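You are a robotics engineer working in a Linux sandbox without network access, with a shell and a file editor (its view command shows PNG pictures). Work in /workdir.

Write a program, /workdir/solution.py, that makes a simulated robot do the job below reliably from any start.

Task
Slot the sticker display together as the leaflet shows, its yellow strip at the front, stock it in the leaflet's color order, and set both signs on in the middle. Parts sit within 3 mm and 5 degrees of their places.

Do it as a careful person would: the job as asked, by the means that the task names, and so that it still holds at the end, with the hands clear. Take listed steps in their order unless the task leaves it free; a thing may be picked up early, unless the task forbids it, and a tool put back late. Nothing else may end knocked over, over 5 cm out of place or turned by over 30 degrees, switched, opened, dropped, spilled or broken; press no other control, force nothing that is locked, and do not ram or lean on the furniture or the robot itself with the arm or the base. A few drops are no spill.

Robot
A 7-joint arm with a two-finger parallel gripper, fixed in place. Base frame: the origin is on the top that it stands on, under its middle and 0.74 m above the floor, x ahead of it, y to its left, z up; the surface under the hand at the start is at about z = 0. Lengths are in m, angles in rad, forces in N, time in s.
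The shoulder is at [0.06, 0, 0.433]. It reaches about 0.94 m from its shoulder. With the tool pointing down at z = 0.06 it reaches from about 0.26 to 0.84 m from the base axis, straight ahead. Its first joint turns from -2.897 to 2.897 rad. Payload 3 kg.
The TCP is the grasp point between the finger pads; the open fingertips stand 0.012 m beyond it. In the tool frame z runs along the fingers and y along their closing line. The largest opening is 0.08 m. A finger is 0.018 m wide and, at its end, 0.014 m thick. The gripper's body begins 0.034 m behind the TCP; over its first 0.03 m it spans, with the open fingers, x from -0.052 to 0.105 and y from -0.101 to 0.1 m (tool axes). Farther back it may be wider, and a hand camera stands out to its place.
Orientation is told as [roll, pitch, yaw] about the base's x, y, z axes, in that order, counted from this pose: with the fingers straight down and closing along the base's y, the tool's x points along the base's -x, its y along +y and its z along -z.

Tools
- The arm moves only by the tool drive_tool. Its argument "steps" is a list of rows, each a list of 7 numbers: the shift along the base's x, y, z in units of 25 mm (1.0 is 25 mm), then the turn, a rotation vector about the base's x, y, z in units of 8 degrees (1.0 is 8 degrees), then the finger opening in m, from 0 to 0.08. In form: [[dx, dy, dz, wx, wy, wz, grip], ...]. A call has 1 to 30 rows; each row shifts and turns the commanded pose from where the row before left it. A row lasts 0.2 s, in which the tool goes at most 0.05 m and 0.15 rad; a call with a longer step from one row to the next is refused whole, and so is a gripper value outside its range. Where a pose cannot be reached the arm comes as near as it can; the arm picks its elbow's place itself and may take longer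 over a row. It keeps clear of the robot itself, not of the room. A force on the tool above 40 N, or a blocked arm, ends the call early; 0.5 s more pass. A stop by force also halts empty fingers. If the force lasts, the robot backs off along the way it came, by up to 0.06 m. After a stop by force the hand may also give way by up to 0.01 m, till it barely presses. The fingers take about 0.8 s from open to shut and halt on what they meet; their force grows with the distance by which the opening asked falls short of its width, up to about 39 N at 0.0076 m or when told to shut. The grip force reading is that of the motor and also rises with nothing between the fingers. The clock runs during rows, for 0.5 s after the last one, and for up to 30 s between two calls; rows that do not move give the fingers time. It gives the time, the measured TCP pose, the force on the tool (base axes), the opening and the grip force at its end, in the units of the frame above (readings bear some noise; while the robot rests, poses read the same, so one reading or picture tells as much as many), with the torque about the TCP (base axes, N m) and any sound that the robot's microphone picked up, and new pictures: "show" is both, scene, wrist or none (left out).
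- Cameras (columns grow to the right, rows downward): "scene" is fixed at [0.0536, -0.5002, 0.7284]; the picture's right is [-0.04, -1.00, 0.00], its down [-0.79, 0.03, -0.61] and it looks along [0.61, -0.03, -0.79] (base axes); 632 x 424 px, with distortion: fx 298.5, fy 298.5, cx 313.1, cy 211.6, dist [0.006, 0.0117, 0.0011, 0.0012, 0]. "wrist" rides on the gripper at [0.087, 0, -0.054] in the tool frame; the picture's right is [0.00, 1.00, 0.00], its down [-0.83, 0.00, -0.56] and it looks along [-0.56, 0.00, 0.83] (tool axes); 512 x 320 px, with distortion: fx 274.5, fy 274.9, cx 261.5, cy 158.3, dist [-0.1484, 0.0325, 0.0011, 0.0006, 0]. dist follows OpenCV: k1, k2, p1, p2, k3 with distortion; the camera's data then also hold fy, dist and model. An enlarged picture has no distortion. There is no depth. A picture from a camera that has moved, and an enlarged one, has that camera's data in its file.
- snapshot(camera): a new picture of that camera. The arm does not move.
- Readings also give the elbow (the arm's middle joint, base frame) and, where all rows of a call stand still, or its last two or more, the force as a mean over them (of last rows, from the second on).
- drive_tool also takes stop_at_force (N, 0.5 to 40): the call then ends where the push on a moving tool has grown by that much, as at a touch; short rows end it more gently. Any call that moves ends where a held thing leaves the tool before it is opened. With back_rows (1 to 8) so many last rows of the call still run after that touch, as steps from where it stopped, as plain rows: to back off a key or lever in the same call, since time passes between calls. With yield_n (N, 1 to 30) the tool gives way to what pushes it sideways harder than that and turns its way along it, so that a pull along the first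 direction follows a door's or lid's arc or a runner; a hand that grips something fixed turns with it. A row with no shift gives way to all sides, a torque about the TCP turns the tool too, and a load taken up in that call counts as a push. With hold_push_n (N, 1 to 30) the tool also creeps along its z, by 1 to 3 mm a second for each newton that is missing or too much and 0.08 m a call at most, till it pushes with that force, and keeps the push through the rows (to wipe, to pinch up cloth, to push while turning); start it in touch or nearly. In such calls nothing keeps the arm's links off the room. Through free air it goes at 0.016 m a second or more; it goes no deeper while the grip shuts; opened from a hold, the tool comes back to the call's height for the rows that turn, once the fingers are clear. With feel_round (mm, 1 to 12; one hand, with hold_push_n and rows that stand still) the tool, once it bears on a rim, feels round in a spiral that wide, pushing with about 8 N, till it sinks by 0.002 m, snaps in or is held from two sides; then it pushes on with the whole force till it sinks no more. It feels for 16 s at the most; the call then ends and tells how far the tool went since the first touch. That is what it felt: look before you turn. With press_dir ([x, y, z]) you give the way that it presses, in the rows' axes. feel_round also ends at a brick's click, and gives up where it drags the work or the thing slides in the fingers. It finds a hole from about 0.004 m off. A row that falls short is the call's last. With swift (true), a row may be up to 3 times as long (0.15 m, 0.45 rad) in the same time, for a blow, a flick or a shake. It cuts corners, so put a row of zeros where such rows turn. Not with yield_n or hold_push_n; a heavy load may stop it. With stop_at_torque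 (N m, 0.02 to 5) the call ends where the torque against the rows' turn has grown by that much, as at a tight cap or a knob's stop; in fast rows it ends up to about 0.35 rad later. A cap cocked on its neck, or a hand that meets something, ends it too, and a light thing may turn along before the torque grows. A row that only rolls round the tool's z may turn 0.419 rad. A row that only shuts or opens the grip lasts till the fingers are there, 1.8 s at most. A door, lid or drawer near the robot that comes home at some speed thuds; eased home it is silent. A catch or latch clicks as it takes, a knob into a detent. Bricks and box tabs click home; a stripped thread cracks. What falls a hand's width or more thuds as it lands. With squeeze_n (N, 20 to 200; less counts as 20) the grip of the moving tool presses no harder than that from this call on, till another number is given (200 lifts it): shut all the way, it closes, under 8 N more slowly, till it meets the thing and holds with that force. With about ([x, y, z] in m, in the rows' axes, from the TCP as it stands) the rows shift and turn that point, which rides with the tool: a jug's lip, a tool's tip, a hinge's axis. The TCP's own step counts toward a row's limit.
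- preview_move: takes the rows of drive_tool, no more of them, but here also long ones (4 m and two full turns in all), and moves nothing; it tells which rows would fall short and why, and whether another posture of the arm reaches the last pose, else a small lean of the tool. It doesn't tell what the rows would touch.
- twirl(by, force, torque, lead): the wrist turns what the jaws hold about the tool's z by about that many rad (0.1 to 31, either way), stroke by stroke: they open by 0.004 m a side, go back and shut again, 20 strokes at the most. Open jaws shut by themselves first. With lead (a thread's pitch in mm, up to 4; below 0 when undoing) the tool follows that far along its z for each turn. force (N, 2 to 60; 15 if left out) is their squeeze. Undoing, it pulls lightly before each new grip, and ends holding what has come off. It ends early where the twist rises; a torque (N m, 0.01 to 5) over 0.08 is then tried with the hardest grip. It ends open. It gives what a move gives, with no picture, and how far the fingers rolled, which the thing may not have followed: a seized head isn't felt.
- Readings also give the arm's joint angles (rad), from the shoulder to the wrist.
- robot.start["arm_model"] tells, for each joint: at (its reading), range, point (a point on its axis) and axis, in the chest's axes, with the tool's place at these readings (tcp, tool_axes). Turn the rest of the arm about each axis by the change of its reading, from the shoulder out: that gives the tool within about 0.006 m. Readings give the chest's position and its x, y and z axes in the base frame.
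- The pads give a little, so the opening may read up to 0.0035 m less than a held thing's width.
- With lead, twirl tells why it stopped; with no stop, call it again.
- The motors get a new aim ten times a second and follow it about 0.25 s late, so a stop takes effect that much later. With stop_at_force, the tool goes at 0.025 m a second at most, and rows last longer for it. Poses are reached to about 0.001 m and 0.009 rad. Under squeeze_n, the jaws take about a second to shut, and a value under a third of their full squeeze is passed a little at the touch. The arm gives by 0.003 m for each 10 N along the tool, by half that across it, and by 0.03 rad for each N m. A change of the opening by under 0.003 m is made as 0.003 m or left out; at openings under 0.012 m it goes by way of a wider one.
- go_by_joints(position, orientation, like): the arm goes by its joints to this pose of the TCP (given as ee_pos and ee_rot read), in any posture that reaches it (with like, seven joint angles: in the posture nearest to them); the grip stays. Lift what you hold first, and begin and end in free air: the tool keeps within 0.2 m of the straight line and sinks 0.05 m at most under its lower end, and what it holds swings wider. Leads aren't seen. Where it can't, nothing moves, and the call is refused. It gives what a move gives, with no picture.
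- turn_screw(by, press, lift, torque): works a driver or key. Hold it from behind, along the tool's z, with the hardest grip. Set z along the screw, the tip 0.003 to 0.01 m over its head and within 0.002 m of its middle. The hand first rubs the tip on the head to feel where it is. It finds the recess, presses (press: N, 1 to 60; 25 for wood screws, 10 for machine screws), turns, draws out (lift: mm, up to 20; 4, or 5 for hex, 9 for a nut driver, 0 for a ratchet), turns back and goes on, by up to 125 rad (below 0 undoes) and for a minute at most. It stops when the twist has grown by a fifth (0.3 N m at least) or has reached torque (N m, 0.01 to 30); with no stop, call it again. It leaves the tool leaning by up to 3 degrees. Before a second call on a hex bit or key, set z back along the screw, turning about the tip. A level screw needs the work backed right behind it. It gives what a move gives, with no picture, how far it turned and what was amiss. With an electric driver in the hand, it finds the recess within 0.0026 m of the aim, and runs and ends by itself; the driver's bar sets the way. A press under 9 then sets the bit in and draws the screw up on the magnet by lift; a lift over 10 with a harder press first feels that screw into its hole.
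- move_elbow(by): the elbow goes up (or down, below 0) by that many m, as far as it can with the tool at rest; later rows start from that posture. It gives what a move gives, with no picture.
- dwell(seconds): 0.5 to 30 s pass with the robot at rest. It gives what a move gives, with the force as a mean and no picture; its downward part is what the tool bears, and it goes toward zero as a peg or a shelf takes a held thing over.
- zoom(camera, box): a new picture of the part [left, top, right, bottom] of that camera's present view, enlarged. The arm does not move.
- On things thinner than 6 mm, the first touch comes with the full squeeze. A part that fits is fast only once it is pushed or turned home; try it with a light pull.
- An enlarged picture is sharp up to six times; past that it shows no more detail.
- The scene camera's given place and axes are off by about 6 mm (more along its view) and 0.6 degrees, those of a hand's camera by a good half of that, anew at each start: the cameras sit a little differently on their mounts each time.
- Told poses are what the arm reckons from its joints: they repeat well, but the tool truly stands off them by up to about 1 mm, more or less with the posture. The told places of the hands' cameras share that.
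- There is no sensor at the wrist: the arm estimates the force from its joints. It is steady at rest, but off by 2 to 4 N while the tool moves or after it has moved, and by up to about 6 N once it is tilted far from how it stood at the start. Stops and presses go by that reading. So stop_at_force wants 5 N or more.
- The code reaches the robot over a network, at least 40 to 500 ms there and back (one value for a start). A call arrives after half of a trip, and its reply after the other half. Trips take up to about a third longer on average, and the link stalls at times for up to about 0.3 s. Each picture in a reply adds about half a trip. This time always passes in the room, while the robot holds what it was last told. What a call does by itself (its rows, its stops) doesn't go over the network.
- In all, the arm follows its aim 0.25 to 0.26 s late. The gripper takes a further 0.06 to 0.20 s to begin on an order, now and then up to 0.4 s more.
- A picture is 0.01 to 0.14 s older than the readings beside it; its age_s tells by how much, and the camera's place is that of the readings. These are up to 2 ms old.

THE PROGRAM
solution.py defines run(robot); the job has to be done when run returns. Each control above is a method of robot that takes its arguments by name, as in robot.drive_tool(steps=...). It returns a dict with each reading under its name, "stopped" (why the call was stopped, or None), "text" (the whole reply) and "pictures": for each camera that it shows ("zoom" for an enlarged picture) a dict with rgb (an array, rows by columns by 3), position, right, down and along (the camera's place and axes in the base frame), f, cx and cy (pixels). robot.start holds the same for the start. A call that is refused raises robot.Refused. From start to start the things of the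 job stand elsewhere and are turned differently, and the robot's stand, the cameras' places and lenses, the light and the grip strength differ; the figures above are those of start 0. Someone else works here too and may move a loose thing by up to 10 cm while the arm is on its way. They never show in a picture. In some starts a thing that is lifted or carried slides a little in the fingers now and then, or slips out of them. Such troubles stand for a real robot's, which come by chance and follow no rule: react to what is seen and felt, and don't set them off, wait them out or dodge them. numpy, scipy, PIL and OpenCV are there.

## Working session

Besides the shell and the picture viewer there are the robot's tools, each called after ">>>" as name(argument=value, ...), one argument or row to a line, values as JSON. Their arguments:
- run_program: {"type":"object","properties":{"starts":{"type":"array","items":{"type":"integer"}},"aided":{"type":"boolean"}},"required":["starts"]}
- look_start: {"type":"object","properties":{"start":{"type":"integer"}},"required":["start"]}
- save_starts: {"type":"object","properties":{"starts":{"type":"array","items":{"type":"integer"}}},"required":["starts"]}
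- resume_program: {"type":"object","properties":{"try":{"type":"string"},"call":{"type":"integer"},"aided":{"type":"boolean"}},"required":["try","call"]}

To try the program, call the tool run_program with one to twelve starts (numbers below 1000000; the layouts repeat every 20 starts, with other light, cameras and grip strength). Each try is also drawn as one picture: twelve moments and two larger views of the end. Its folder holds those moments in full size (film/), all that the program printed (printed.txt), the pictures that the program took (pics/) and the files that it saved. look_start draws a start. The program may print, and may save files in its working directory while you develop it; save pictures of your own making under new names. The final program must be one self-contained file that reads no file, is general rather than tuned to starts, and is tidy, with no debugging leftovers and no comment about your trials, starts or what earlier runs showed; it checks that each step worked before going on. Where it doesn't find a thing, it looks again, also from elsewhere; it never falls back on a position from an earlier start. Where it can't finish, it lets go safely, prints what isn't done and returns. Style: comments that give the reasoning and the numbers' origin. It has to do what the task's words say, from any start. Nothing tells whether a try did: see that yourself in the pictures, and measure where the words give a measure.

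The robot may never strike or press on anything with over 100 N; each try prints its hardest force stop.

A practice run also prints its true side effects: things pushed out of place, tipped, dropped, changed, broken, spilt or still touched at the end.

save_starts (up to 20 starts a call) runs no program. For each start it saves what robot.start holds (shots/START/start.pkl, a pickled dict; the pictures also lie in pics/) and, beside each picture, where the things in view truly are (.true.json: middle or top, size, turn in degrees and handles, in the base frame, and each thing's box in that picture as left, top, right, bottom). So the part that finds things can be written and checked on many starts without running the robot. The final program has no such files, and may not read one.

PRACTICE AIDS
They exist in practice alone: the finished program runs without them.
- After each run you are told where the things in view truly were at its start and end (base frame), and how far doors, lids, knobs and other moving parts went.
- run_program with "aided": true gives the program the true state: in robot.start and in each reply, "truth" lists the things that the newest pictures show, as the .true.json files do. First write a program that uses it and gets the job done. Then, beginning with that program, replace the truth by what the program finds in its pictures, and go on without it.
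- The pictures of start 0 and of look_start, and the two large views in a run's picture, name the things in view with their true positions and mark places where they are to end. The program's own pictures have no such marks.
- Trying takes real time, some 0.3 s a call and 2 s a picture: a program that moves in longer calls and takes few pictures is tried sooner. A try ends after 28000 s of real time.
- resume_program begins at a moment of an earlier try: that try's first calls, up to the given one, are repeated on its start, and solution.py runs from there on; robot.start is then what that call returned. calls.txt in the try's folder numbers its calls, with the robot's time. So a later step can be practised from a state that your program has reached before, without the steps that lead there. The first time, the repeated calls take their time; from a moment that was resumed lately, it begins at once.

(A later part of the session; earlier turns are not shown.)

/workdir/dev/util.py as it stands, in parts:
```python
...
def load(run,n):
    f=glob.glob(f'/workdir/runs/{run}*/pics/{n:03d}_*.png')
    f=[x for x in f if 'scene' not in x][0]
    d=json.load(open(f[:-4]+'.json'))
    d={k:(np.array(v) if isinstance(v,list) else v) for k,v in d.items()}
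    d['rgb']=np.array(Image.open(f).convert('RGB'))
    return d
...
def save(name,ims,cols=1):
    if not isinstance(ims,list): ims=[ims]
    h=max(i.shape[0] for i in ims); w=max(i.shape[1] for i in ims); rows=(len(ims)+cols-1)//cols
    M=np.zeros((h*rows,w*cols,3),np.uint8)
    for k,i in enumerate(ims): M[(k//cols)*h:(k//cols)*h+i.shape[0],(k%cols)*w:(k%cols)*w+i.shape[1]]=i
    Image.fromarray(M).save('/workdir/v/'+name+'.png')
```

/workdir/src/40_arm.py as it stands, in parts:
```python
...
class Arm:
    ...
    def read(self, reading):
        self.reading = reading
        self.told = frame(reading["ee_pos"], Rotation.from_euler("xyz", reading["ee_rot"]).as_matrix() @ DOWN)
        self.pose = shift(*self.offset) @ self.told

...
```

```bash
cd /workdir && cat src/50_bench.py
```

```text
# ----------------------------------------------------------------------------
# The bench: what is known to be where, and moving and looking without touching it
# ----------------------------------------------------------------------------

WHOLE = (0, 0, 512, 320)          # the hand camera's whole picture,
PAST_FINGERS = (64, 0, 448, 240)  # and the part that the fingers leave free
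# A find's merit is its colours' agreement plus the share of its edges found, so 2 at best.
SURE, LIKELY = 1.3, 0.9


def within(centre, radius, floor):
    """That floor, cut down to a disc."""
    return lambda points: np.where(np.linalg.norm((points - centre)[..., :2], axis=-1) < radius, floor(points), np.nan)


class BareMat:
    """A map of where the mat has been seen bare. The signs' stands are known by this alone."""
    CELL = 0.005

    def __init__(self, mat):
        self.mat = mat
        self.corner = mat.shape.corners[0, :2] + self.CELL / 2
        self.votes = np.zeros(np.round(mat.shape.size[:2] / self.CELL).astype(int))

    def points(self, cells):
        return apply(self.mat.pose, np.c_[self.corner + self.CELL * cells, np.zeros(len(cells))])

    def cells(self, points):
        cells = np.round((apply(inverse(self.mat.pose), points)[..., :2] - self.corner) / self.CELL).astype(int)
        return tuple(np.moveaxis(np.clip(cells, 0, np.array(self.votes.shape) - 1), -1, 0))

    def add(self, view, things):
        cells = np.argwhere(np.isfinite(self.votes))
        pixels = view.project(self.points(cells))
        shown = view.shows(pixels, 2)
        x, y = pixels[shown].astype(int).T
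        hidden = np.any([np.isfinite(view.shadow(thing)[y // 2, x // 2]) for thing in things + [view.hand]], axis=0)
        self.votes[tuple(cells[shown].T)] += (2 * view.likeness("mat")[y, x] - 1) * ~hidden

    def free_poses(self, shape, stances, things, appeal):
        """For each stance and every 30 degrees, two poses on bare mat: by their room and the appeal of their spots."""
        free = self.votes > 0
        free[[0, -1]] = free[:, [0, -1]] = False
        for thing in things:
            free[self.cells(apply(thing.pose, thing.shape.skin))] = False
        distance = distance_transform_edt(free) * self.CELL
        spots = self.points(2 * np.argwhere(free[::2, ::2]))
        poses = []
        for resting, yaw in itertools.product(stances, range(0, 360, 30)):
            turned = self.mat.pose @ turn(EZ, yaw * DEG) @ resting
            footprint = apply(turned, np.r_[shape.corners, shape.corners[0] + shape.size * scatter(30, 3)]) - self.mat.pose[:3, 3]
            room = distance[self.cells(spots[:, None] + footprint)].min(1)
            merit = np.where(room > 0.009, np.minimum(room, 0.04) + appeal(spots), -np.inf)
            for _ in range(2):
                if np.isfinite(merit.max(initial=-np.inf)):
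                    spot = spots[merit.argmax()]
                    poses.append(frame(spot - self.mat.pose[:3, 3]) @ turned)
                    merit[np.linalg.norm(spots - spot, axis=1) < 0.08] = -np.inf
        return poses


class Bench:
    def __init__(self, robot):
        self.robot, self.arm = robot, Arm(robot)
        self.camera = Camera()
        self.mount = inverse(self.arm.pose) @ View(robot.start["pictures"]["wrist"], self.camera).told
        self.sightings = []       # pairs of the tool's and the camera's told poses
        self.base, self.leaflet = Thing("base", base_shape()), Thing("leaflet", leaflet_shape())
        self.mat, self.table = Thing("mat", mat_shape()), Thing("table", table_shape())
        self.pedestal = Thing("pedestal", pedestal_shape(), np.eye(4))
        self.parts, self.holders = [], []
        self.bare = BareMat(self.mat)
        self.held, self.held_gap, self.taken_from = None, 0.0, None
        self.grasp = None         # the tool's pose in the held part's frame
        self.ceiling = 0.305      # the hand travels above all that may stand unseen: at first, a leaning A3 sheet

    def things(self, *but):
        return [t for t in [self.pedestal, self.base, self.leaflet] + self.holders + self.parts
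                if t.pose is not None and t not in but]

    def backdrop(self, *but):
        return self.things(*but) + [self.table] * (self.table.pose is not None)

    @property
    def level(self):
        """The mat's top."""
        return self.base.pose[2, 3] - BASE_HEIGHT * MM

    @property
    def facing(self):
        """The heading of the display's x, in degrees; a look from its front goes 90 more."""
        return heading(self.base.pose[:3, 0]) / DEG

    def on_mat(self, points, margin=0.0):
        return (abs(apply(inverse(self.mat.pose), points)[..., :2]) < self.mat.shape.size[:2] / 2 + margin).all(-1)

    # ---- clearances

    def underside(self, tool, gap):
        """The lowest points of the hand's blocks."""
        corners = apply(tool, [corners_of(*block) for block in hand_blocks(gap)])
        return corners[np.arange(len(corners)), corners[..., 2].argmin(1)]

    def clearance(self, tool, gap, things, load=None):
        """How far the hand is from these things and from the table.
        A load is a shape and its pose; it is checked, too."""
        lowest = self.underside(tool, gap)
        floor = 0.0 if self.mat.pose is None else self.level * self.on_mat(lowest, 0.01)
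        room = (lowest[:, 2] - floor).min()
        bodies = [(tool, hand_blocks(gap))] + ([(load[1], load[0].corners[None, [0, -1]])] if load else [])
        for thing, (pose, blocks) in itertools.product(things, bodies):
            relative = inverse(pose) @ thing.pose
            near = distance_to_blocks(apply(relative, [thing.shape.middle]), blocks)
            if near - np.linalg.norm(thing.shape.size) / 2 < min(room, 0.03):
                room = min(room, distance_to_blocks(apply(relative, thing.shape.skin), blocks))
        return room

    def load_at(self, tool):
        return self.held and (self.held.shape, tool @ inverse(self.grasp))

    def aloft(self, tool, extra=0.0):
        """This pose, raised if need be till the hand and its load are above the ceiling."""
        for _ in range(2):
            points = [self.underside(tool, OPEN)] + ([apply(self.load_at(tool)[1], self.held.shape.corners)] if self.held else [])
            tool = self.arm.chain.eased(shift(z=max(0, self.ceiling + extra - np.concatenate(points)[:, 2].min())) @ tool)
        return tool

    def column(self, tool, height):
        """Poses on the way straight up from this one."""
        return [self.arm.chain.eased(shift(z=z) @ tool) for z in np.linspace(0, height, 2 + int(height / 0.02))[1:]]

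    # ---- moving

    def route(self, goal):
        """A path through free air: up, across and down, as low as there is room for. None if there is none."""
        arm, things = self.arm, self.things(self.held)
        gap = max(arm.gap, arm.grip)
        for extra, detour in itertools.product((0, 0.04, 0.09, 0.2), (False, True)):
            up, over = self.aloft(arm.pose, extra), self.aloft(goal, extra)
            across = arm.chain.swing(up, over, 0.02)
            if detour:      # by way of an easy pose: upright, at middle reach
                middle = across[len(across) // 2]
                via = tool_pose(0.55 * unit(middle[:3, 3] * [1, 1, 0]) + middle[2, 3] * EZ, yaw=tilt_and_yaw(middle)[1])
                across = arm.chain.swing(up, via, 0.02) + arm.chain.swing(via, over, 0.02)
            across = [self.aloft(T) for T in across]
            if (all(self.clearance(T, gap, things, self.load_at(T)) > 0.015 for T in across if apart(T, goal)[0] > 0.03)
                    and arm.chain.solve([up] + across + [goal], 0.03)[1].all()):
                rise, fall = (self.column(end, top[2, 3] - end[2, 3]) for end, top in ((arm.pose, up), (goal, over)))
                return rise + across + fall[::-1] + [goal]
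        return None

    def move(self, path, **options):
        """Follows a path that should be free."""
        stopped = self.arm.follow(path, **options)
        self.check_hold()
        if stopped:
            raise Trouble(f"the arm was stopped on its way ({stopped})")
        distance, angle = apart(self.arm.pose, path[-1])
        if distance > 0.004 or angle > 0.04:
            raise Trouble(f"the arm fell {distance / MM:.0f} mm and {angle / DEG:.0f} degrees short")

    def travel(self, goal):
        path = self.route(goal)
        if path is None:
            raise Trouble("there is no free way to where the hand should go")
        self.move(path)

    def check_hold(self):
        if self.held:
            self.held.pose = self.arm.pose @ inverse(self.grasp)
            if self.arm.gap < 0.5 * self.held_gap:
                self.lose(self.held)
                raise Trouble("it slipped out of the fingers")

    def lose(self, part):
        part.last_seen, part.pose, part.placed = part.middle * [1, 1, 0] + 0.03 * EZ, None, False
        if part is self.held:
            self.held = None

    # ---- looking

    def snap(self, box=WHOLE):
        picture = self.robot.zoom(camera="wrist", box=list(box))["pictures"]["zoom"]
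        view = View(picture, self.camera, Thing("hand", fingers_shape(round(self.arm.gap / MM * 2) / 2)))
        self.sightings.append((self.arm.told, view.told))
        # The hand settles by up to 0.5 mm after a move's last reading; the camera's place is newer.
        view.hand.pose = self.arm.pose = view.told @ inverse(self.mount)
        self.check_hold()
        return view

    def look_at(self, point, azimuth, elevation, distance, box=PAST_FINGERS):
        """A view of a point, from as near the given direction (degrees) as the arm can manage; or None."""
        # The box's middle lies this far off the optical axis (row 158, 275 px a radian).
        dip = ((box[1] + box[3]) / 2 - 158) / 275
        options = sorted(itertools.product(range(-150, 181, 30), (elevation, 56, 75, 88), (0, 0.08)),
                         key=lambda o: abs(o[0]) + 2 * abs(o[1] - elevation) + 300 * o[2])
        tools = []
        for swerve, steep, farther in options:
            eye = frame(point) @ turn(EZ, (azimuth + swerve + 90) * DEG) @ turn(EX, (90 + steep) * DEG)
            tools.append(eye @ shift(z=-distance - farther) @ turn(EX, dip) @ inverse(self.mount))
        for tool, reached in zip(tools, self.arm.chain.solve(tools, 0.15)[1]):
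            path = reached and np.allclose(tool, self.aloft(tool)) and self.route(tool)
            if path:
                self.arm.follow(path)
                return self.snap(box)
        return None

    def find_base(self):
        """Looks where the scene camera sees most of the mat's blue, then all over the arm's reach."""
        scene = View(self.robot.zoom(camera="scene", box=[0, 0, 632, 424])["pictures"]["zoom"], Camera())
        blue = scene.on_level(np.argwhere(cv2.blur(scene.likeness("mat"), (5, 5)) > 0.9)[:, ::-1], 0.0)
        blue = blue[(abs(np.linalg.norm(blue, axis=1) - 0.6) < 0.35) & (blue[:, 0] > 0.15)]
        spots = [np.median(blue, axis=0)] if len(blue) > 200 else []
        spots += [apply(turn(EZ, angle * DEG), 0.55 * EX) for angle in (0, -30, 30, -60, 60)]
        for spot in spots:
            view = self.look_at(spot, heading(spot) / DEG, 75, 0.5, WHOLE)
            mat = view and view.likeness("mat") > 0.5
            if view and mat.mean() > 0.05:
                # The mat's colour tells the camera's cast.
                gain = PALETTE["mat"][1] / np.median(view.rgb[mat], axis=0)
                self.camera.gain = gain / gain.mean()
                merit, pose = search(self.base, [view], [], [stance(self.base.shape, np.eye(4))],
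                                     within(np.zeros(3), 0.95, lambda points: 0.008), 0.008)
                if merit > SURE:
                    self.base.pose = frame(pose[:3, 3]) @ turn(EZ, heading(pose[:3, 0]))
                    return view
        raise Trouble("the base was not found")

    def calibrate(self, views):
        """The base stands still, so views of it from several sides tell how the camera sits on the hand."""
        # The camera's told place is the tool's plus the mount, which turns with the hand, plus up to 1 mm that doesn't.
        tools, eyes = np.transpose(self.sightings, (1, 0, 2, 3))
        system = np.r_[np.c_[np.concatenate(tools[:, :3, :3]), np.tile(np.eye(3), (len(tools), 1))], 0.3 * np.eye(6)[3:]]
        mount, self.arm.offset = np.linalg.lstsq(system, np.r_[(eyes - tools)[:, :3, 3].ravel(), 0, 0, 0], None)[0].reshape(2, 3)
        self.mount = frame(mount, Rotation.from_matrix((inverse(tools) @ eyes)[:, :3, :3]).mean().as_matrix())
        for view in views:
            view.hand.pose = view.told @ inverse(self.mount)
        loose = [0.004] * 3 + [0.007] * 3       # twice what the robot's maker gives
        spread = [0.01, 0.01, 0.01, 0, 0, 0.03]
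        fit([self.base], views, self.things(self.base), self.base.pose, spread, (12, 9, 6, 4, 3), loose)
        share, _ = fit([self.base], views, self.things(self.base), self.base.pose, spread, (14, 9, 5, 3, 2, 2), loose, True)
        if share < 0.6:
            raise Trouble("the views of the base do not agree")

    def around(self, x, y, z=0.0):
        return apply(self.base.pose, (x, y, z))

    def sweep(self, turned=0):
        """Views that take in the mat and a margin round it: from the front, and toward both ends."""
        views = []
        for x, azimuth, elevation in ((-0.2, 60, 78), (-0.12, 90, 65), (0.16, 90, 72), (0.27, 0, 62), (0.3, 130, 80)):
            views.append(self.look_at(self.around(x, 0.03), self.facing + azimuth + turned, elevation, 0.44))
        return [view for view in views if view]

    def survey(self):
        views = [self.find_base()] + self.sweep()
        self.calibrate(views)
        for azimuth in (90, 0, 180, 270):
            views += filter(None, [self.look_at(self.around(0, 0.1), self.facing + azimuth, 56, 0.5, WHOLE)])
            for thing, leaning, lean, slack in ((self.mat, 0, 0, 0.003), (self.leaflet, -30, 0.05, 0.007)):
                if thing.pose is None:
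                    merit, pose = search(thing, views, self.things(), [stance(thing.shape, turn(EX, leaning * DEG))],
                                         within(self.base.middle, 0.6, lambda points: self.level - slack / 2), slack, lean)
                    thing.pose = pose if merit > LIKELY else None
            if self.mat.pose is not None and self.leaflet.pose is not None:
                break
        else:
            raise Trouble("the mat or the leaflet was not found")
        self.mat.pose = self.table.pose = frame([*self.mat.pose[:2, 3], self.level]) @ turn(EZ, heading(self.mat.pose[:3, 0]))
        self.ceiling = 0.135      # the tallest part stands 0.111 m high
        close = [self.look_at(self.base.middle, self.facing + azimuth, elevation, 0.28, WHOLE)
                 for azimuth, elevation in ((90, 50), (0, 80), (-90, 70))]
        views += filter(None, close)
        self.calibrate(views)
        return views

    def read_leaflet(self):
        """The colours in the leaflet's view from above: rows from the front, columns from the left."""
        cells = np.array([[PLAN_MIDDLE + PLAN_SCALE * np.array([(column - 1) * BOX_PITCH + dx, 0, (row - 1) * 24.5 + dz])
                           for dx in (-12, -4, 4, 12) for dz in (-2, 2)] for row in range(3) for column in range(3)]) * MM
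        azimuth = heading(self.leaflet.pose[:3, 1]) / DEG
        votes = np.zeros((9, 9))
        for swerve, elevation in ((0, 65), (-40, 75), (40, 56), (0, 85)):
            view = self.look_at(apply(self.leaflet.pose, PLAN_MIDDLE * MM), azimuth + swerve, elevation, 0.33, (160, 60, 352, 180))
            if view:
                sheet = Thing("leaflet", self.leaflet.shape, self.leaflet.pose)
                fit([sheet], [view], self.things(self.leaflet), sheet.pose, [0.003] * 3 + [0.005] * 3, (8, 5, 3, 2))
                points = apply(sheet.pose, cells.reshape(-1, 3))
                pixels = view.project(points)
                seen = view.shows(pixels, 1)
                for thing in self.things(self.leaflet):
                    seen &= np.isinf(thing.hit(view.pose[:3, 3], view.rays(pixels)))
                x, y = np.round(pixels * seen[:, None]).astype(int).T
                votes += np.transpose([(view.likeness(c)[y, x] * seen).reshape(9, -1).mean(1) for c in BOX_COLOURS])
                cell, colour = linear_sum_assignment(-votes)
                # One cell may be hidden: it takes the colour that is left.
                if (votes[cell, colour] > 0.4).sum() >= 8:
                    return np.array(BOX_COLOURS)[colour].reshape(3, 3)
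        raise Trouble("the leaflet's colour order could not be read")

    def floor(self, points):
        """The height of a loose part's underside here: on the table, the mat or the base (a stand adds 4 mm)."""
        on_base = (abs(apply(inverse(self.base.pose), points)[..., :2]) < self.base.shape.size[:2] / 2).all(-1)
        height = 0.001 + self.level * self.on_mat(points) + BASE_HEIGHT * MM * on_base
        return np.where(self.on_mat(points, 0.2), height, np.nan)

    def seek(self, part, views, least=LIKELY, stances=None):
        """Searches these views for a loose part, and keeps its pose if the find has that much merit."""
        floor = self.floor if part.last_seen is None else within(part.last_seen, 0.25, self.floor)
        merit, pose = search(part, views, self.backdrop(part), stances or part.stances, floor)
        if merit > least:
            part.pose, part.last_seen = pose, None
        return merit > least

    def find_parts(self, views):
        """Sure finds come first, and the larger of two look-alikes before the smaller, lest one take the other's place."""
        parts = sorted(self.parts, key=lambda part: -len(part.shape.specks) * part.shape.speck_area)
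        for turned in (0, 60):
            views = views if not turned else self.sweep(turned)
            for sure, part in itertools.product((True, False), parts):
                if part.pose is None:
                    self.seek(part, views, *((SURE, part.stances[:1]) if sure else ()))
            for view in views:
                self.bare.add(view, self.things())
            if all(part.pose is not None for part in parts):
                break
        self.holders = [Thing("holder", part.holder, frame([*part.pose[:2, 3], self.level]) @ turn(EZ, heading(part.pose[:3, 0])))
                        for part in parts if part.holder and part.pose is not None and part.pose[2, 2] > 0.9]
```

```bash
cd /workdir && cat src/60_job.py
```

```text
# ----------------------------------------------------------------------------
# The job
# ----------------------------------------------------------------------------

SQUEEZE = 20        # N, the least that the gripper offers: the boxes are thin card
TOUCH = 6           # N; the force reading wanders by up to 4 while the arm moves
MOST_LEAN = 50 * DEG
PICK_ROOM = 0.0015  # the least clearance of the hand among loose things,
PUT_ROOM = 0.0005   # and at the display, where the part in the fingers guides it
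SEATED = 0.004      # half the shortest way in (a slot's 8 mm): a part that touches lower than this is home
TIME_ALLOWED = 1800 # s, three times what the job takes

Plan = collections.namedtuple("Plan", "price grasp opening goal")


class Job(Bench):
    def __init__(self, robot):
        super().__init__(robot)
        self.structure, self.stock, (small, header) = frame_parts(), boxes(), signs()
        small.carrier, header.carrier = self.structure[4], self.structure[7]
        self.sequence = self.structure + [small, *self.stock.values(), header]
        self.parts = list(self.sequence)

    # ---- keeping track

    def track(self, part, view, exactly=True):
        """Checks a resting part against a view. Returns whether it is there, or None if the view can't tell."""
        others, before = self.backdrop(part), part.pose
        if not view.shows(view.project(apply(part.pose, part.shape.corners))).any():
            return None
        match, seen = agreement(part, [view], others)
        if seen < 0.4:
            return None
        if match > 0.4 and not exactly:
            return True
        pivot = inverse(part.pose) @ frame(part.middle)
        if refine(part, [view], others, pivot, [0.002, 0.002, 0.0005, 0.004, 0.004, 0.03],
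                  [0.008, 0.008, 0.001, 0.01, 0.01, 0.12]) > 1.15:
            return True
        part.pose = before
        return None if match > 0 else False

    def strayed(self, part, view):
        """Whether the view shows a patch of the part's colour that nothing accounts for, near its old place."""
        patch = Evidence(view, part.shape, self.backdrop()).votes[0] > 0.5
        pixels = np.argwhere(cv2.erode(patch.astype(np.uint8), np.ones((5, 5), np.uint8))[::2, ::2])[:, ::-1] * 2
        return np.isfinite(within(part.middle, 0.13, self.floor)(view.on_level(pixels, self.level + 0.02))).sum() > 100

    def notice(self, view):
        """Checks the loose parts against a view: someone may have moved one, out of sight or into it."""
        for part in self.parts:
            if part.pose is None or part.placed or part is self.held:
                continue
            distance = np.linalg.norm((part.middle - self.arm.pose[:3, 3])[:2])
            there = self.track(part, view, distance < 0.13)
            if there is False:
                self.lose(part)
            elif there is None and distance < 0.25 and self.strayed(part, view):
                self.seek(part, [view], SURE, part.stances[:1])
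        for part in self.parts:
            if part.pose is None:
                self.seek(part, [view], SURE)
        self.bare.add(view, self.things())

    def find(self, part):
        """Looks round where the part was last seen, then all over the mat."""
        views = []
        for azimuth in (0, 120, 240) if part.last_seen is not None else ():
            views += filter(None, [self.look_at(part.last_seen, heading(part.last_seen) / DEG + azimuth, 75, 0.38)])
            if self.seek(part, views, SURE if azimuth < 240 else LIKELY):
                return
        part.last_seen = None
        for turned in (0, 60):
            if self.seek(part, self.sweep(turned)):
                return
        raise Trouble(f"the {part.name} was not found")

    def sight_display(self, view):
        """Refits the base together with what is on it, as the arm's reckoning differs from pose to pose.
        Returns False if it had to be searched for."""
        group = [self.base] + [part for part in self.parts if part.placed]
        seats = [inverse(self.base.pose) @ thing.pose for thing in group]

        def refit(view):
            spread = [0.0015, 0.0015, 0.0005, 0.0005, 0.0005, 0.005]
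            return fit(group, [view], self.backdrop(*group), self.base.pose, spread, (5, 3, 2, 2))[0] > 0.5

        if refit(view):
            return True
        for azimuth in (90, 30, 150):
            view = self.look_at(self.base.middle, self.facing + azimuth, 70, 0.4)
            if view and refit(view):
                return False
            merit, pose = search(self.base, [view] if view else [], self.backdrop(*group), [stance(self.base.shape, np.eye(4))],
                                 within(self.base.middle, 0.25, lambda points: self.level))
            if merit > LIKELY:
                for thing, seat in zip(group, seats):
                    thing.pose = frame([*pose[:2, 3], self.base.pose[2, 3]]) @ turn(EZ, heading(pose[:3, 0])) @ seat
                if refit(view):
                    return False
        raise Trouble("the display is not where it was")

    def sight_held(self, view):
        """Finds how the part sits in the fingers: it can slide and swivel between the pads, but little else."""
        part = self.held
        merit = refine(part, [view], self.backdrop(part), self.grasp,
                       [0.001, 0.0002, 0.0005, 0.003, 0.008, 0.003], [0.005, 0.0002, 0.005, 0.003, 0.08, 0.003])
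        self.grasp = inverse(part.pose) @ self.arm.pose
        return merit

    def inspect(self, part, views):
        """Whether the views bear out that the part is in its place; the task allows 3 mm and 5 degrees."""
        merit = refine(part, views, self.backdrop(part), frame(part.shape.middle),
                       [0.001, 0.0007, 0.0005, 0.005, 0.005, 0.01], [0.005, 0.002, 0.005, 0.05, 0.05, 0.03])
        distance, angle = self.misplacement(part)
        return merit > 1.1 and distance < 0.0024 and angle < 4 * DEG

    def confirm(self, part):
        """Checks a part that has just been let go. A view from above may mislead, so a doubt gets more views."""
        place, views = self.nearest_place(part), []
        seat = inverse(self.base.pose) @ shift(z=place[2, 3] - part.pose[2, 3]) @ part.pose
        for azimuth in (None, 50, 130):
            view = self.snap() if azimuth is None else self.look_at(part.middle, self.facing + azimuth, 56, 0.26)
            if view and self.sight_display(view):
                views.append(view)
                part.pose = self.base.pose @ seat
                if self.inspect(part, views):
                    return True
        if not views or agreement(part, views, self.backdrop(part))[0] < 0.3:
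            self.lose(part)
        return False

    def places(self, part):
        """The poses in which the part is in its place."""
        place = self.base.pose @ shift(*np.array(part.place) * MM)
        if part.carrier:    # a rail has some play in its notches
            place = place @ shift(y=apply(inverse(place), apply(part.carrier.pose, part.carrier.shape.size[2] * EZ))[1])
        return [place @ turn(EZ, angle * DEG) for angle in part.turns]

    def nearest_place(self, part):
        return min(self.places(part), key=lambda place: apart(place, part.pose)[1])

    def misplacement(self, part):
        middle = frame(part.shape.middle)
        return apart(self.nearest_place(part) @ middle, part.pose @ middle)

    # ---- choosing a grasp

    def room(self, tool, gap, things):
        """The hand's clearance at this pose and on its way straight down to it."""
        room = self.clearance(tool, gap, things)
        for above in self.column(tool, 0.1) if room >= PUT_ROOM else ():
            room = min(room, self.clearance(above, gap, things))
        return room

    def reaches(self, tools):
        """The first 15 mm up must go without a change of lean: the part is still in its holder."""
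        chain = self.arm.chain
        poses = [T for tool in tools for T in (tool, shift(z=0.015) @ tool, chain.eased(shift(z=0.12) @ tool))]
        return chain.solve(poses)[1].reshape(-1, 3).all(1) if tools else []

    def best_plan(self, part, pose, goals, things, suits=lambda goal: True):
        """The cheapest grasp that serves both with the part at this pose and at one of the goals; or None.
        Leaning, tight room and a long turn of the wrist all cost."""
        chain = self.arm.chain
        grasps = [Grasp(self.grasp, self.held_gap + 0.001, 0)] if part is self.held else part.grasps
        grasps = [grasp for grasp in grasps if lean_of(grasp.over(pose)) < MOST_LEAN]
        grasps = list(itertools.compress(grasps, self.reaches([grasp.over(pose) for grasp in grasps])))

        def price_of(tool, turned_from):
            wrist = chain.wrist_turn(tool)
            return lean_of(tool) + 0.05 * abs(wrist - chain.wrist_turn(turned_from)) + 0.02 * (wrist - chain.middle[6]) ** 2

        @functools.cache
        def pick_room(i):
            return self.room(grasps[i].over(pose), grasps[i].entry_gap, things)

        pairs = [(grasp.cost + price + price_of(goal @ grasp.tool, pose @ grasp.tool), i, j)
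                 for i, grasp in enumerate(grasps) for price in [price_of(grasp.over(pose), self.arm.pose)]
                 for j, goal in enumerate(goals) if lean_of(goal @ grasp.tool) < MOST_LEAN]
        best, suited = None, {}
        for price, i, j in sorted(pairs):
            if best and price >= best.price:
                break
            grasp, tool = grasps[i], goals[j] @ grasps[i].tool
            if pick_room(i) < PICK_ROOM or suited.get(j) is False:
                continue
            put_room = self.room(tool, grasp.gap, things)
            price += max(0, 1 - pick_room(i) / 0.008) + max(0, 0.5 - put_room / 0.008)
            if put_room >= PUT_ROOM and (not best or price < best.price) and self.reaches([tool])[0]:
                suited[j] = suited.get(j) or bool(suits(goals[j]))
                # Room to spare goes into a wider opening.
                opening = min(OPEN, grasp.entry_gap + np.clip(pick_room(i) - 0.002, 0, 0.012))
                best = Plan(price, grasp, opening, goals[j]) if suited[j] else best
        return best

    def parking_plan(self, part, things, avoid=None):
        """A way to set the part down on the mat, upright if that can be done, or else on its side."""
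        def appeal(spots):      # easy reach, and out of the way
            far = np.maximum(0, abs(np.linalg.norm(spots, axis=1) - 0.56) - 0.1)
            near = np.maximum(0, 0.2 - np.linalg.norm(spots - avoid.middle, axis=1)) if avoid else 0
            return -0.2 * far - 0.5 * near

        trials = iter(range(5))     # each look ahead takes about a second

        def leads_on(goal):
            if avoid:
                return np.linalg.norm((goal - avoid.pose)[:2, 3]) > 0.09
            return goal[2, 2] < 0.9 or part is self.held or next(trials, None) is not None and self.best_plan(part, goal, self.places(part), things)

        for stances in (part.stances[:1], part.stances[1:-1] if part.pose[2, 2] < 0.9 else []):
            goals = self.bare.free_poses(part.shape, stances, self.things(part), appeal)
            plan = goals and self.best_plan(part, part.pose, goals, things, leads_on)
            if plan:
                return plan
        return None

    def plan(self, part, avoid=None):
        """Returns what to move next and how, so as to get the part to its place (or only away from what it is
        to avoid), and whether that is its last move. It may need a new grip, or a neighbour moved first."""
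        everything = self.things(part)
        fixed = [thing for thing in everything if thing not in self.parts or thing.placed or thing is avoid]
        for things in (everything, fixed):
            direct = None if avoid else self.best_plan(part, part.pose, self.places(part), things)
            plan = direct or self.parking_plan(part, things, avoid)
            if plan and things is everything:
                return part, plan, direct is not None
            if plan:
                rooms = {thing: min(self.room(plan.grasp.over(part.pose), plan.grasp.entry_gap, [thing]),
                                    self.room(plan.goal @ plan.grasp.tool, plan.grasp.gap, [thing]))
                         for thing in everything if thing not in fixed}
                for neighbour in sorted(rooms, key=rooms.get):
                    way_out = rooms[neighbour] < PICK_ROOM and self.parking_plan(neighbour, self.things(neighbour), part)
                    if way_out:
                        return neighbour, way_out, False
        raise Trouble(f"there is no way to grip the {part.name}")

    # ---- taking and putting

    def approach(self, wanted):
        """Looks from above the grasp till the plan stands. Returns it."""
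        for attempt in range(7):
            for part in self.parts:
                # What has gone from sight may now stand in the hand's way.
                if part.pose is None and (part is wanted or part.last_seen is not None):
                    self.find(part)
            part, plan, last = self.plan(wanted)
            over = self.aloft(plan.grasp.over(part.pose))
            distance, angle = apart(self.arm.pose, over)
            self.arm.grip = plan.opening
            if attempt and distance < 0.03 and angle < 0.3:
                return part, plan, last
            self.travel(over)
            self.notice(self.snap())
        raise Trouble(f"the {wanted.name} does not keep still")

    def take(self, part, plan):
        arm, tool = self.arm, plan.grasp.over(part.pose)
        self.move(self.column(shift(z=0.02) @ tool, arm.pose[2, 3] - tool[2, 3] - 0.02)[::-1] + [shift(z=0.02) @ tool], pace=0.03)
        self.move([tool], pace=0.005, stop_at_force=2 * TOUCH)
        arm.set_grip(0.0, squeeze_n=SQUEEZE)
        if not max(plan.grasp.width - 0.0045, 0.0006) < arm.gap < plan.grasp.width + 0.002:
            raise Trouble(f"the fingers closed to {arm.gap / MM:.0f} mm")
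        # The pads centre the part and square it; the rest of the hand's error stays in the grasp.
        self.grasp = plan.grasp.tool @ twist(untwist(inverse(tool) @ arm.pose) * [1, 0, 1, 0, 1, 0])
        self.held, self.held_gap, self.taken_from = part, arm.gap, part.pose
        self.move(self.column(arm.pose, 0.02), pace=0.008)

    def hover(self, pose):
        """Holds the part at this pose, and looks at it and at what is below."""
        arm, over = self.arm, pose @ self.grasp
        if np.linalg.norm((arm.pose - over)[:2, 3]) < 0.01 and apart(arm.pose, over)[1] < 0.2:
            self.move([shift(z=max(0, over[2, 3] - arm.pose[2, 3])) @ arm.pose, over], pace=0.01)
        else:
            self.travel(over)
        view = self.snap()
        if self.sight_held(view) < 0.6:
            raise Trouble("it is not seen in the fingers")
        return view

    def lower(self, goal, way):
        """Brings the held part down through the way's points till it touches. Returns how far it is above the goal."""
        tool = goal @ self.grasp
        self.arm.follow([shift(*point) @ tool for point in way] + [shift(z=-0.003) @ tool], pace=0.005, stop_at_force=TOUCH)
        self.check_hold()
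        return self.arm.pose[2, 3] - tool[2, 3]

    def insert(self, part, goal):
        """The tightest fits leave 0.4 mm a side, and the arm's aim has steps of 1 mm. So a part that lands
        on a rim is lifted off it and tried a little to one side; after a round of that, it is looked at anew."""
        seat = inverse(self.base.pose) @ goal
        for _ in range(3):
            view = self.hover(self.base.pose @ shift(*np.array(part.way[0]) * MM + 0.006 * EZ) @ seat)
            if not self.sight_display(view):
                continue
            goal, axes = self.nearest_place(part), self.base.pose[:3, :3]
            height = self.lower(goal, np.array(part.way) * MM @ axes.T)
            for size, direction, sign in [(0, EZ, 0), *itertools.product((0.6, 1.2), part.tight, (1, -1))]:
                if height < SEATED:
                    break
                here, aside = self.arm.pose[:3, 3] - (goal @ self.grasp)[:3, 3], size * sign * MM * axes @ direction
                height = self.lower(shift(*aside) @ goal, [here - aside + 0.002 * EZ, (height + 0.002) * EZ])
            if height < SEATED:
                return
        raise Trouble(f"the {part.name} does not go in")

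    def set_down(self, goal):
        self.notice(self.hover(shift(z=0.08) @ goal))
        self.lower(goal, [0.02 * EZ])

    def let_go(self, gap):
        self.held = None
        self.arm.set_grip(gap)
        self.move(self.column(self.arm.pose, 0.06), pace=0.015)

    def advance(self, wanted):
        """One carry toward getting this part into its place."""
        part, plan, last = self.approach(wanted)
        part.placed = False
        self.take(part, plan)
        if last:
            self.insert(part, plan.goal)
        else:
            self.set_down(plan.goal)
        self.let_go(plan.grasp.gap)
        part.placed = last and self.confirm(part)

    def recover(self):
        """After a step that failed: leaves the hand empty and in free air."""
        arm = self.arm
        if not self.held:
            arm.set_grip(max(arm.grip, arm.gap + 0.008, 0.0122))
        arm.follow(self.column(arm.pose, self.aloft(arm.pose)[2, 3] - arm.pose[2, 3]), pace=0.015)
        self.check_hold()
        if self.held:
            part = self.held
            plan = self.parking_plan(part, self.things(part))
            goal = plan.goal if plan else self.taken_from
            self.travel(shift(z=0.03) @ goal @ self.grasp)
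            self.arm.follow([shift(z=-0.03) @ goal @ self.grasp], pace=0.005, stop_at_force=TOUCH)
            self.check_hold()
            self.let_go(max(self.held_gap + 0.01, 0.0122))

    def see_to(self, part):
        """Tries till the part is in its place. Returns what stood in the way, or None."""
        reason, setbacks = "it does not sit right", 0
        for _ in range(9):
            if part.placed or setbacks == 4:
                break
            if self.arm.reading["time_s"] > TIME_ALLOWED:
                return "the time is up"
            try:
                if self.held:
                    self.recover()
                self.advance(part)
            except Trouble as trouble:
                reason, setbacks = str(trouble), setbacks + 1
                with contextlib.suppress(Trouble):
                    self.recover()
        return None if part.placed else reason

    def review(self):
        """Looks the whole display over from two sides, and strikes off what has not stayed in its place."""
        views = [self.look_at(self.around(0, 0, 0.05), self.facing + azimuth, 56, 0.3) for azimuth in (55, 125)]
        views = [view for view in views if view and self.sight_display(view)]
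        for part in self.parts:
            if part.placed and views and agreement(part, views, self.backdrop(part))[1] > 0.4:
                part.placed = self.inspect(part, views)

    def prepare(self):
        """Finds everything, and lists the parts in the order of the leaflet's steps."""
        views = self.survey()
        self.find_parts(views)
        order = self.read_leaflet()
        self.sequence[9:-1] = [assign(self.stock[order[row, column]], row, column) for row in range(3) for column in (2, 1, 0)]

    def assemble(self):
        for first_pass in (True, False):
            for part in self.sequence:
                reason = self.see_to(part)
                if reason:
                    print(f"The {part.name} was given up: {reason}.")
                    if part in self.structure:      # all that follows rests on it
                        return
            if first_pass:
                self.review()

    def withdraw(self):
        with contextlib.suppress(Trouble):
            self.recover()
            self.travel(self.aloft(self.arm.pose, 0.1))


def run(robot):
    job = Job(robot)
    try:
        job.prepare()
        job.assemble()
    except Trouble as trouble:
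        print(f"Stopped: {trouble}.")
    job.withdraw()
    left = [part.name for part in job.sequence if not part.placed]
    print("Not in place: " + ", ".join(left) + "." if left else "The display is built, stocked and signed.")
```

```bash
cd /workdir && cat dev/hooks.py dev/off.py build.sh
```

```text
# ---- dev hooks (not part of the final program)
import time as _time, pickle as _pickle, traceback as _tb, os as _os, json as _json
_CFG = _json.load(open('/workdir/dev/cfg.json'))
_LOG = open("log.txt", "w")
_S = dict(n=0, truth=[], job=None, t0=_time.time(), k=0, sim=0)
class _Stop(BaseException): pass
def log(*a):
    print(f"[{_S['n']:3d} {_S['sim']:4.0f}s]", *a, file=_LOG, flush=True)
def _f(v, k=1000, d=1):
    return "(" + " ".join(f"{x*k:.{d}f}" for x in np.ravel(v)) + ")"
def _six(T):
    s = untwist(T); return _f(s[:3]) + _f(s[3:], 1 / DEG)
class _Robot:
    def __init__(self, r, start): self.r = r; self.start = start; self.Refused = r.Refused
    def __getattr__(self, name):
        fn = getattr(self.r, name)
        def call(**kw):
            if _time.time() - _S['t0'] > _CFG['real']: raise _Stop('watchdog')
            out = fn(**kw); _S['n'] += 1; _S['sim'] = out.get('time_s', _S['sim'])
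            if out.get('truth'): _S['truth'] = out['truth']
            if name == 'drive_tool':
                if out['stopped'] and 'stop_at_force' not in kw or out['stopped'] and 'force' not in str(out['stopped']) and 'touch' not in str(out['stopped']): log('STOPPED', out['stopped'], '|', out['text'][:300].replace('\n', ' '))
                for line in out['text'].split('\n'):
                    if 'sound' in line.lower() or 'heard' in line.lower(): log('SOUND', line)
            return out
        return call
def _wrap(cls, name, after=None, before=None):
    fn = getattr(cls, name)
    def w(self, *a, **k):
        ctx = before(self, *a, **k) if before else None
        try: out = fn(self, *a, **k)
        except Trouble as e:
            if not getattr(e, 'logged', 0): log('TROUBLE in', name, ':', e); e.logged = 1
            raise
        if after: after(self, ctx, out, *a, **k)
        return out
    setattr(cls, name, w)
def _state(self):
    return dict(gap=self.arm.gap, error=self.camera.error, gain=self.camera.gain, hand=self.arm.pose, reading={k: v for k, v in self.arm.reading.items() if k in ('ee_pos', 'ee_rot', 'finger_gap', 'time_s')},
                things={t.name: t.pose for t in self.backdrop() + [self.mat] if t.name != 'holder'}, holders=[(t.shape.size[0], t.pose) for t in self.holders], placed=[p.name for p in self.parts if p.placed],
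                held=self.held and self.held.name, bare=self.bare.votes.astype(np.float16), grasp=self.grasp, truth=_S['truth'], mount=self.mount, offset=self.arm.offset, held_gap=self.held_gap, taken_from=self.taken_from,
                sequence=[p.name for p in self.sequence], last_seen={p.name: p.last_seen for p in self.parts}, grip=self.arm.grip, ceiling=self.ceiling)
def _restore(job, d):
    job.by = {t.name: t for t in job.parts + [job.base, job.leaflet, job.mat, job.table, job.pedestal]}
    for name, pose in d['things'].items(): job.by[name].pose = pose
    job.holders = [Thing('holder', holder_shape(l / MM), P) for l, P in d['holders']]
    for name in d['placed']: job.by[name].placed = True
    job.held = job.by[d['held']] if d['held'] else None; job.grasp = d['grasp']; job.held_gap = d.get('held_gap', d['gap']); job.taken_from = d.get('taken_from')
    job.camera.error, job.camera.gain, job.ceiling = d['error'], d['gain'], d.get('ceiling', 0.135)
    job.mount, job.arm.offset, job.arm.grip = d.get('mount', job.mount), d.get('offset', np.zeros(3)), d.get('grip', OPEN)
    job.bare.votes = d['bare'].astype(float)
    if 'sequence' in d: job.sequence = [job.by[n] for n in d['sequence']]
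    for i, p in enumerate(job.sequence[9:-1]): assign(p, i // 3, 2 - i % 3)
    for n, v in d.get('last_seen', {}).items(): job.by[n].last_seen = v
def _dump(self, view, name):
    _pickle.dump(dict(_state(self), rgb=view.rgb.astype(np.uint8), told=view.told, f=view.f, centre=view.centre), open(f"{name}{_S['n']:03d}.pkl", "wb"))
_wrap(Bench, 'snap', lambda self, ctx, view, *a, **k: _dump(self, view, 'view'))
def _true(self, part):
    key = {'side': 'side', 'rail': 'rail', 'box': part.name.split()[0]}.get(part.name.split()[1], part.name.split()[0])
    L = _S['truth'] if isinstance(_S['truth'], list) else _S['truth'].get('things', [])
    L = [t for t in L if key in t['name'] and 'centre' in t]
    if not L or part.pose is None: return ''
    t = min(L, key=lambda t: np.linalg.norm(t['centre'] - part.middle))
    return ' TRUE-est ' + _f(self.base.pose[:3, :3].T @ (t['centre'] - part.middle), d=0) + ' tilt %s/%.0f' % (t.get('tilt'), np.arccos(np.clip(part.pose[2, 2], -1, 1)) / DEG) + ' yaw %.0f' % ((t['yaw'] - heading(part.pose[:3, 0]) / DEG + 45) % 90 - 45)
def _track(self, before, out, part, view, *a):
    if out is False or (out and (apart(before, part.pose)[0] > 0.003 or apart(before, part.pose)[1] > 0.05)):
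        log('  track', part.name, out, 'merit %.2f' % _S.get('merit', 0), _six(inverse(before) @ part.pose), _true(self, part))
_wrap(Job, 'track', _track, lambda self, part, view, *a: part.pose)
_refine = refine
def refine(*a):
    _S['merit'] = _refine(*a); return _S['merit']
_fit = fit
def fit(*a):
    out = _fit(*a); _S['share'] = out[0]; return out
_wrap(Bench, 'seek', lambda self, c, out, part, *a, **k: _S.get('started') and log('  seek', part.name, out, out and _f(part.middle), _true(self, part)))
def _sd(self, before, out, view):
    d = apart(before, self.base.pose)
    if not out or _S['share'] < 0.8 or d[0] > 0.0007 or d[1] > 0.004: log('  display', out, 'share %.2f' % _S['share'], _six(inverse(before) @ self.base.pose))
_wrap(Job, 'sight_display', _sd, lambda self, view: self.base.pose)
def _sh(self, before, out, view):
    log('  held merit %.2f' % out, _six(inverse(before) @ self.grasp), 'gap %.1f' % (self.arm.gap * 1000), _true(self, self.held))
    if _CFG.get('scene'):
        v = View(self.robot.start['pictures']['scene'], Camera()); u = v.project(self.held.middle)
        u = np.clip(u, (66, 44), (566, 380)); box = [int(x) for x in np.r_[u - (66, 44), u + (66, 44)]]
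        _dump(self, View(self.robot.zoom(camera='scene', box=box)['pictures']['zoom'], Camera()), 'scene')
_wrap(Job, 'sight_held', _sh, lambda self, view: self.grasp)
def _lower(self, c, out, goal, way):
    T = inverse(self.base.pose)
    log('  lower h=%.1f' % (out * 1000), 'off', _f((T[:3, :3] @ (self.held.pose[:3, 3] - goal[:3, 3]))[:2]), 'F', _f(T[:3, :3] @ self.arm.force, 1, 0), '' if self.arm.reading['stopped'] else 'free')
_wrap(Job, 'lower', _lower)
def _take(self, c, out, part, plan):
    log('  took', part.name, _f(plan.grasp.tool[:3, 3], d=0), 'w %.0f open %.0f gap %.1f lean %.0f roll %.0f price %.2f' % (plan.grasp.width * 1000, plan.opening * 1000, self.arm.gap * 1000, lean_of(self.arm.pose) / DEG, plan.grasp.roll / DEG, plan.price), 'r %.2f' % np.linalg.norm(self.arm.pose[:2, 3]), c)
def _pre(self, part):
    _S['started'] = 1; log(part.name.upper(), 'real %.0f cpu %.0f' % (_time.time() - _S['t0'], _time.process_time()))
    _pickle.dump(_state(self), open(f"state{_S['n']:03d}.pkl", "wb"))
    if part.name == _CFG.get('until'): raise _Stop('until')
_wrap(Job, 'take', _take, lambda self, part, plan: _true(self, part))
_wrap(Job, 'advance', None, _pre)
_wrap(Job, 'set_down', lambda self, c, out, goal: log('  parked at', _f(apply(inverse(self.base.pose), goal[:3, 3]), d=0), 'up', goal[2, :3].round(1)))
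_wrap(Bench, 'lose', None, lambda self, part: log('  LOST', part.name))
def _insp(self, c, out, part, views):
    d = self.misplacement(part)
    log('  inspect', part.name, 'ok' if out else 'BAD', len(views), 'merit %.2f %.1f mm %.1f deg' % (_S['merit'], d[0] * 1000, d[1] / DEG), _f(apply(inverse(self.base.pose), part.pose[:3, 3]) - np.array(part.place) * MM), _true(self, part))
_wrap(Job, 'inspect', _insp)
_wrap(Job, 'recover', None, lambda self: log('  RECOVER', self.held and self.held.name))
_wrap(Job, 'review', None, lambda self: log('REVIEW'))
_wrap(Job, 'strayed', lambda self, c, out, part, view: out and log('  strayed?', part.name))
for _n in ('insert', 'approach', 'hover', 'travel', 'move', 'find', 'plan'): _wrap(Job, _n)
_run = run
def run(robot):
    start = robot.start
    if 'arm_model' not in start or start['time_s'] > 1:
        folder, n = _CFG['resume']; _S['n'] = n
        start = _pickle.load(open(f'{folder}/start.pkl', 'rb'))
        f = f'{folder}/state{n:03d}.pkl'
        d = _pickle.load(open(f if _os.path.exists(f) else f'{folder}/view{n:03d}.pkl', 'rb'))
        def prepare(job):
            _restore(job, d); job.arm.read(robot.start if 'ee_pos' in robot.start else dict(start, **d['reading']))
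        Job.prepare = prepare
    _pickle.dump(start, open('start.pkl', 'wb'))
    try: _run(_Robot(robot, start))
    except _Stop as e: log('STOP', e)
    except Exception: log(_tb.format_exc()); raise
    log('END real %.0f' % (_time.time() - _S['t0']))
# offline helpers: load solution + a saved view as a Job
import sys, os, pickle, glob, time
sys.path.insert(0,'/workdir/dev')
exec(''.join(open(f).read() for f in sorted(glob.glob('/workdir/src/*.py'))))
from util import save
class FakeRobot:
    def __init__(s,start): s.start=start
_h=open('/workdir/dev/hooks.py').read(); exec(_h[_h.index('def _restore'):_h.index('def _dump')])
def load_view(run,n=None,kind='view'):
    d0=glob.glob(f'/workdir/runs/{run}')[0]
    f=sorted(glob.glob(d0+'/view*.pkl'))[-1] if n is None else f'{d0}/{kind}{n:03d}.pkl'
    d=pickle.load(open(f,'rb'))
    st=d0+'/start.pkl'
    job=Job(FakeRobot(pickle.load(open(st if os.path.exists(st) else f"/workdir/shots/{int(d0.split('start')[-1])%20}/start.pkl",'rb'))))
    _restore(job,d); H=d['hand']
    job.arm.read(dict(job.arm.reading,finger_gap=d['gap'])); job.arm.pose=H; job.truth=d['truth']
    if 'rgb' not in d: return job,None
    T=d['told']
    view=View(dict(rgb=d['rgb'],position=T[:3,3],right=T[:3,0],down=T[:3,1],along=T[:3,2],f=d['f'],cx=d['centre'][0],cy=d['centre'][1]),job.camera if kind=='view' else Camera(),Thing('hand',fingers_shape(round(d['gap']/MM*2)/2),H))
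    return job,view
def draw(view,things,scale=2):
    im=np.clip(view.rgb,0,255).astype(np.uint8); im=cv2.resize(im,None,fx=scale,fy=scale,interpolation=cv2.INTER_CUBIC)
    for t in things:
        P,sl,off=edge_offsets(view,t,[o for o in things if o is not t],2)
        for q,o in zip((view.project(P)+.5)*scale-.5,off): cv2.circle(im,tuple(int(x) for x in np.round(q)),0,(0,255,0) if abs(o)<0.8 else (255,0,255),-1)
    return np.ascontiguousarray(im[::-1,::-1])
def dry_run(job,verbose=True):
    order=job.sequence
    for w in order:
        for k in range(6):
            if w.placed: break
            t=time.time()
            try: part,plan,last=job.plan(w)
            except Trouble as e:
                print('   FAIL',e,'r %.2f'%np.linalg.norm(w.middle[:2]),f3(apply(inverse(job.base.pose),w.middle),d=0),'t %.1f'%(time.time()-t)); w.pose=job.places(w)[0]; w.placed=True; break
            l=lean_of(plan.grasp.over(part.pose))/DEG
            if verbose or not last or l>1 or plan.price>1: print('  ',w.name,'|',part.name if part is not w else '','' if last else 'PARK '+f3(apply(inverse(job.base.pose),plan.goal[:3,3]),d=0),f3(plan.grasp.tool[:3,3],d=0),'w %.0f'%(plan.grasp.width*1000),'lean %.0f %.0f'%(l,lean_of(plan.goal@plan.grasp.tool)/DEG),'roll %.0f'%(plan.grasp.roll/DEG),'price %.2f open %.0f t %.1f'%(plan.price,plan.opening*1000,time.time()-t))
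            part.pose=plan.goal; part.placed=last
        else: print('   LOOP',w.name)
def f3(v,k=1000,d=1): return "("+" ".join(f"{x*k:.{d}f}" for x in np.ravel(v))+")"
def six(T):
    s=untwist(T); return f3(s[:3])+f3(s[3:],1/DEG)
if __name__=='__main__':
    # off.py run scale cols n n n : overlays with the poses known at the next saved view
    run,scale,cols=sys.argv[1],int(sys.argv[2]),int(sys.argv[3]); ims=[]
    for n in sys.argv[4:]:
        job,view=load_view(run,int(n)); ims.append(draw(view,job.things(),scale) if scale>1 else np.ascontiguousarray(view.rgb.astype(np.uint8)[::-1,::-1]))
        cv2.putText(ims[-1],n,(4,14),0,0.5,(255,0,255),1)
    save('a',ims,cols)
#!/bin/bash
cd /workdir
if [ "$1" = final ]; then cat src/*.py > solution.py; else cat src/*.py dev/hooks.py > solution.py; fi
python -m py_compile solution.py && python -m pyflakes solution.py 2>/dev/null; wc -l solution.py
```

```bash
cd /workdir && ls runs/018_start41; cat runs/018_start41/log.txt; cat runs/018_start41/calls.txt | head -30; cat > /tmp/a.py <<'E'
exec(open('/workdir/dev/off.py').read().split("if __name__")[0])
fs=sorted(glob.glob('/workdir/runs/018_start41/view*.pkl'))
ims=[]
for f in fs:
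    d=pickle.load(open(f,'rb')); ims.append(np.ascontiguousarray(d['rgb'][::-1,::-1])); print(f,d['gain'],d['rgb'].shape)
save('a',ims,3)
E
python /tmp/a.py
```

```text
calls.txt
film
film.png
log.txt
pics
printed.txt
solution.py
start.pkl
view003.pkl
view005.pkl
view007.pkl
view009.pkl
view011.pkl
view013.pkl
[ 13   26s]   RECOVER None
[ 16   30s] END real 91
1 1.1 s zoom
2 3.4 s drive_tool
3 3.7 s zoom
4 6.0 s drive_tool
5 6.3 s zoom
6 9.1 s drive_tool
7 9.4 s zoom
8 13.3 s drive_tool
9 13.6 s zoom
10 18.5 s drive_tool
11 18.8 s zoom
12 26.4 s drive_tool
13 26.8 s zoom
14 27.9 s drive_tool
15 28.9 s drive_tool
16 30.2 s drive_tool
/workdir/runs/018_start41/view003.pkl [1. 1. 1.] (320, 512, 3)
/workdir/runs/018_start41/view005.pkl [0.87326982 1.01103468 1.1156955 ] (320, 512, 3)
/workdir/runs/018_start41/view007.pkl [0.84715843 1.00731224 1.14552932] (320, 512, 3)
/workdir/runs/018_start41/view009.pkl [0.85654443 0.9996805  1.14377507] (320, 512, 3)
/workdir/runs/018_start41/view011.pkl [0.85654443 0.9996805  1.14377507] (320, 512, 3)
/workdir/runs/018_start41/view013.pkl [0.85334191 1.00064805 1.14601005] (320, 512, 3)
```

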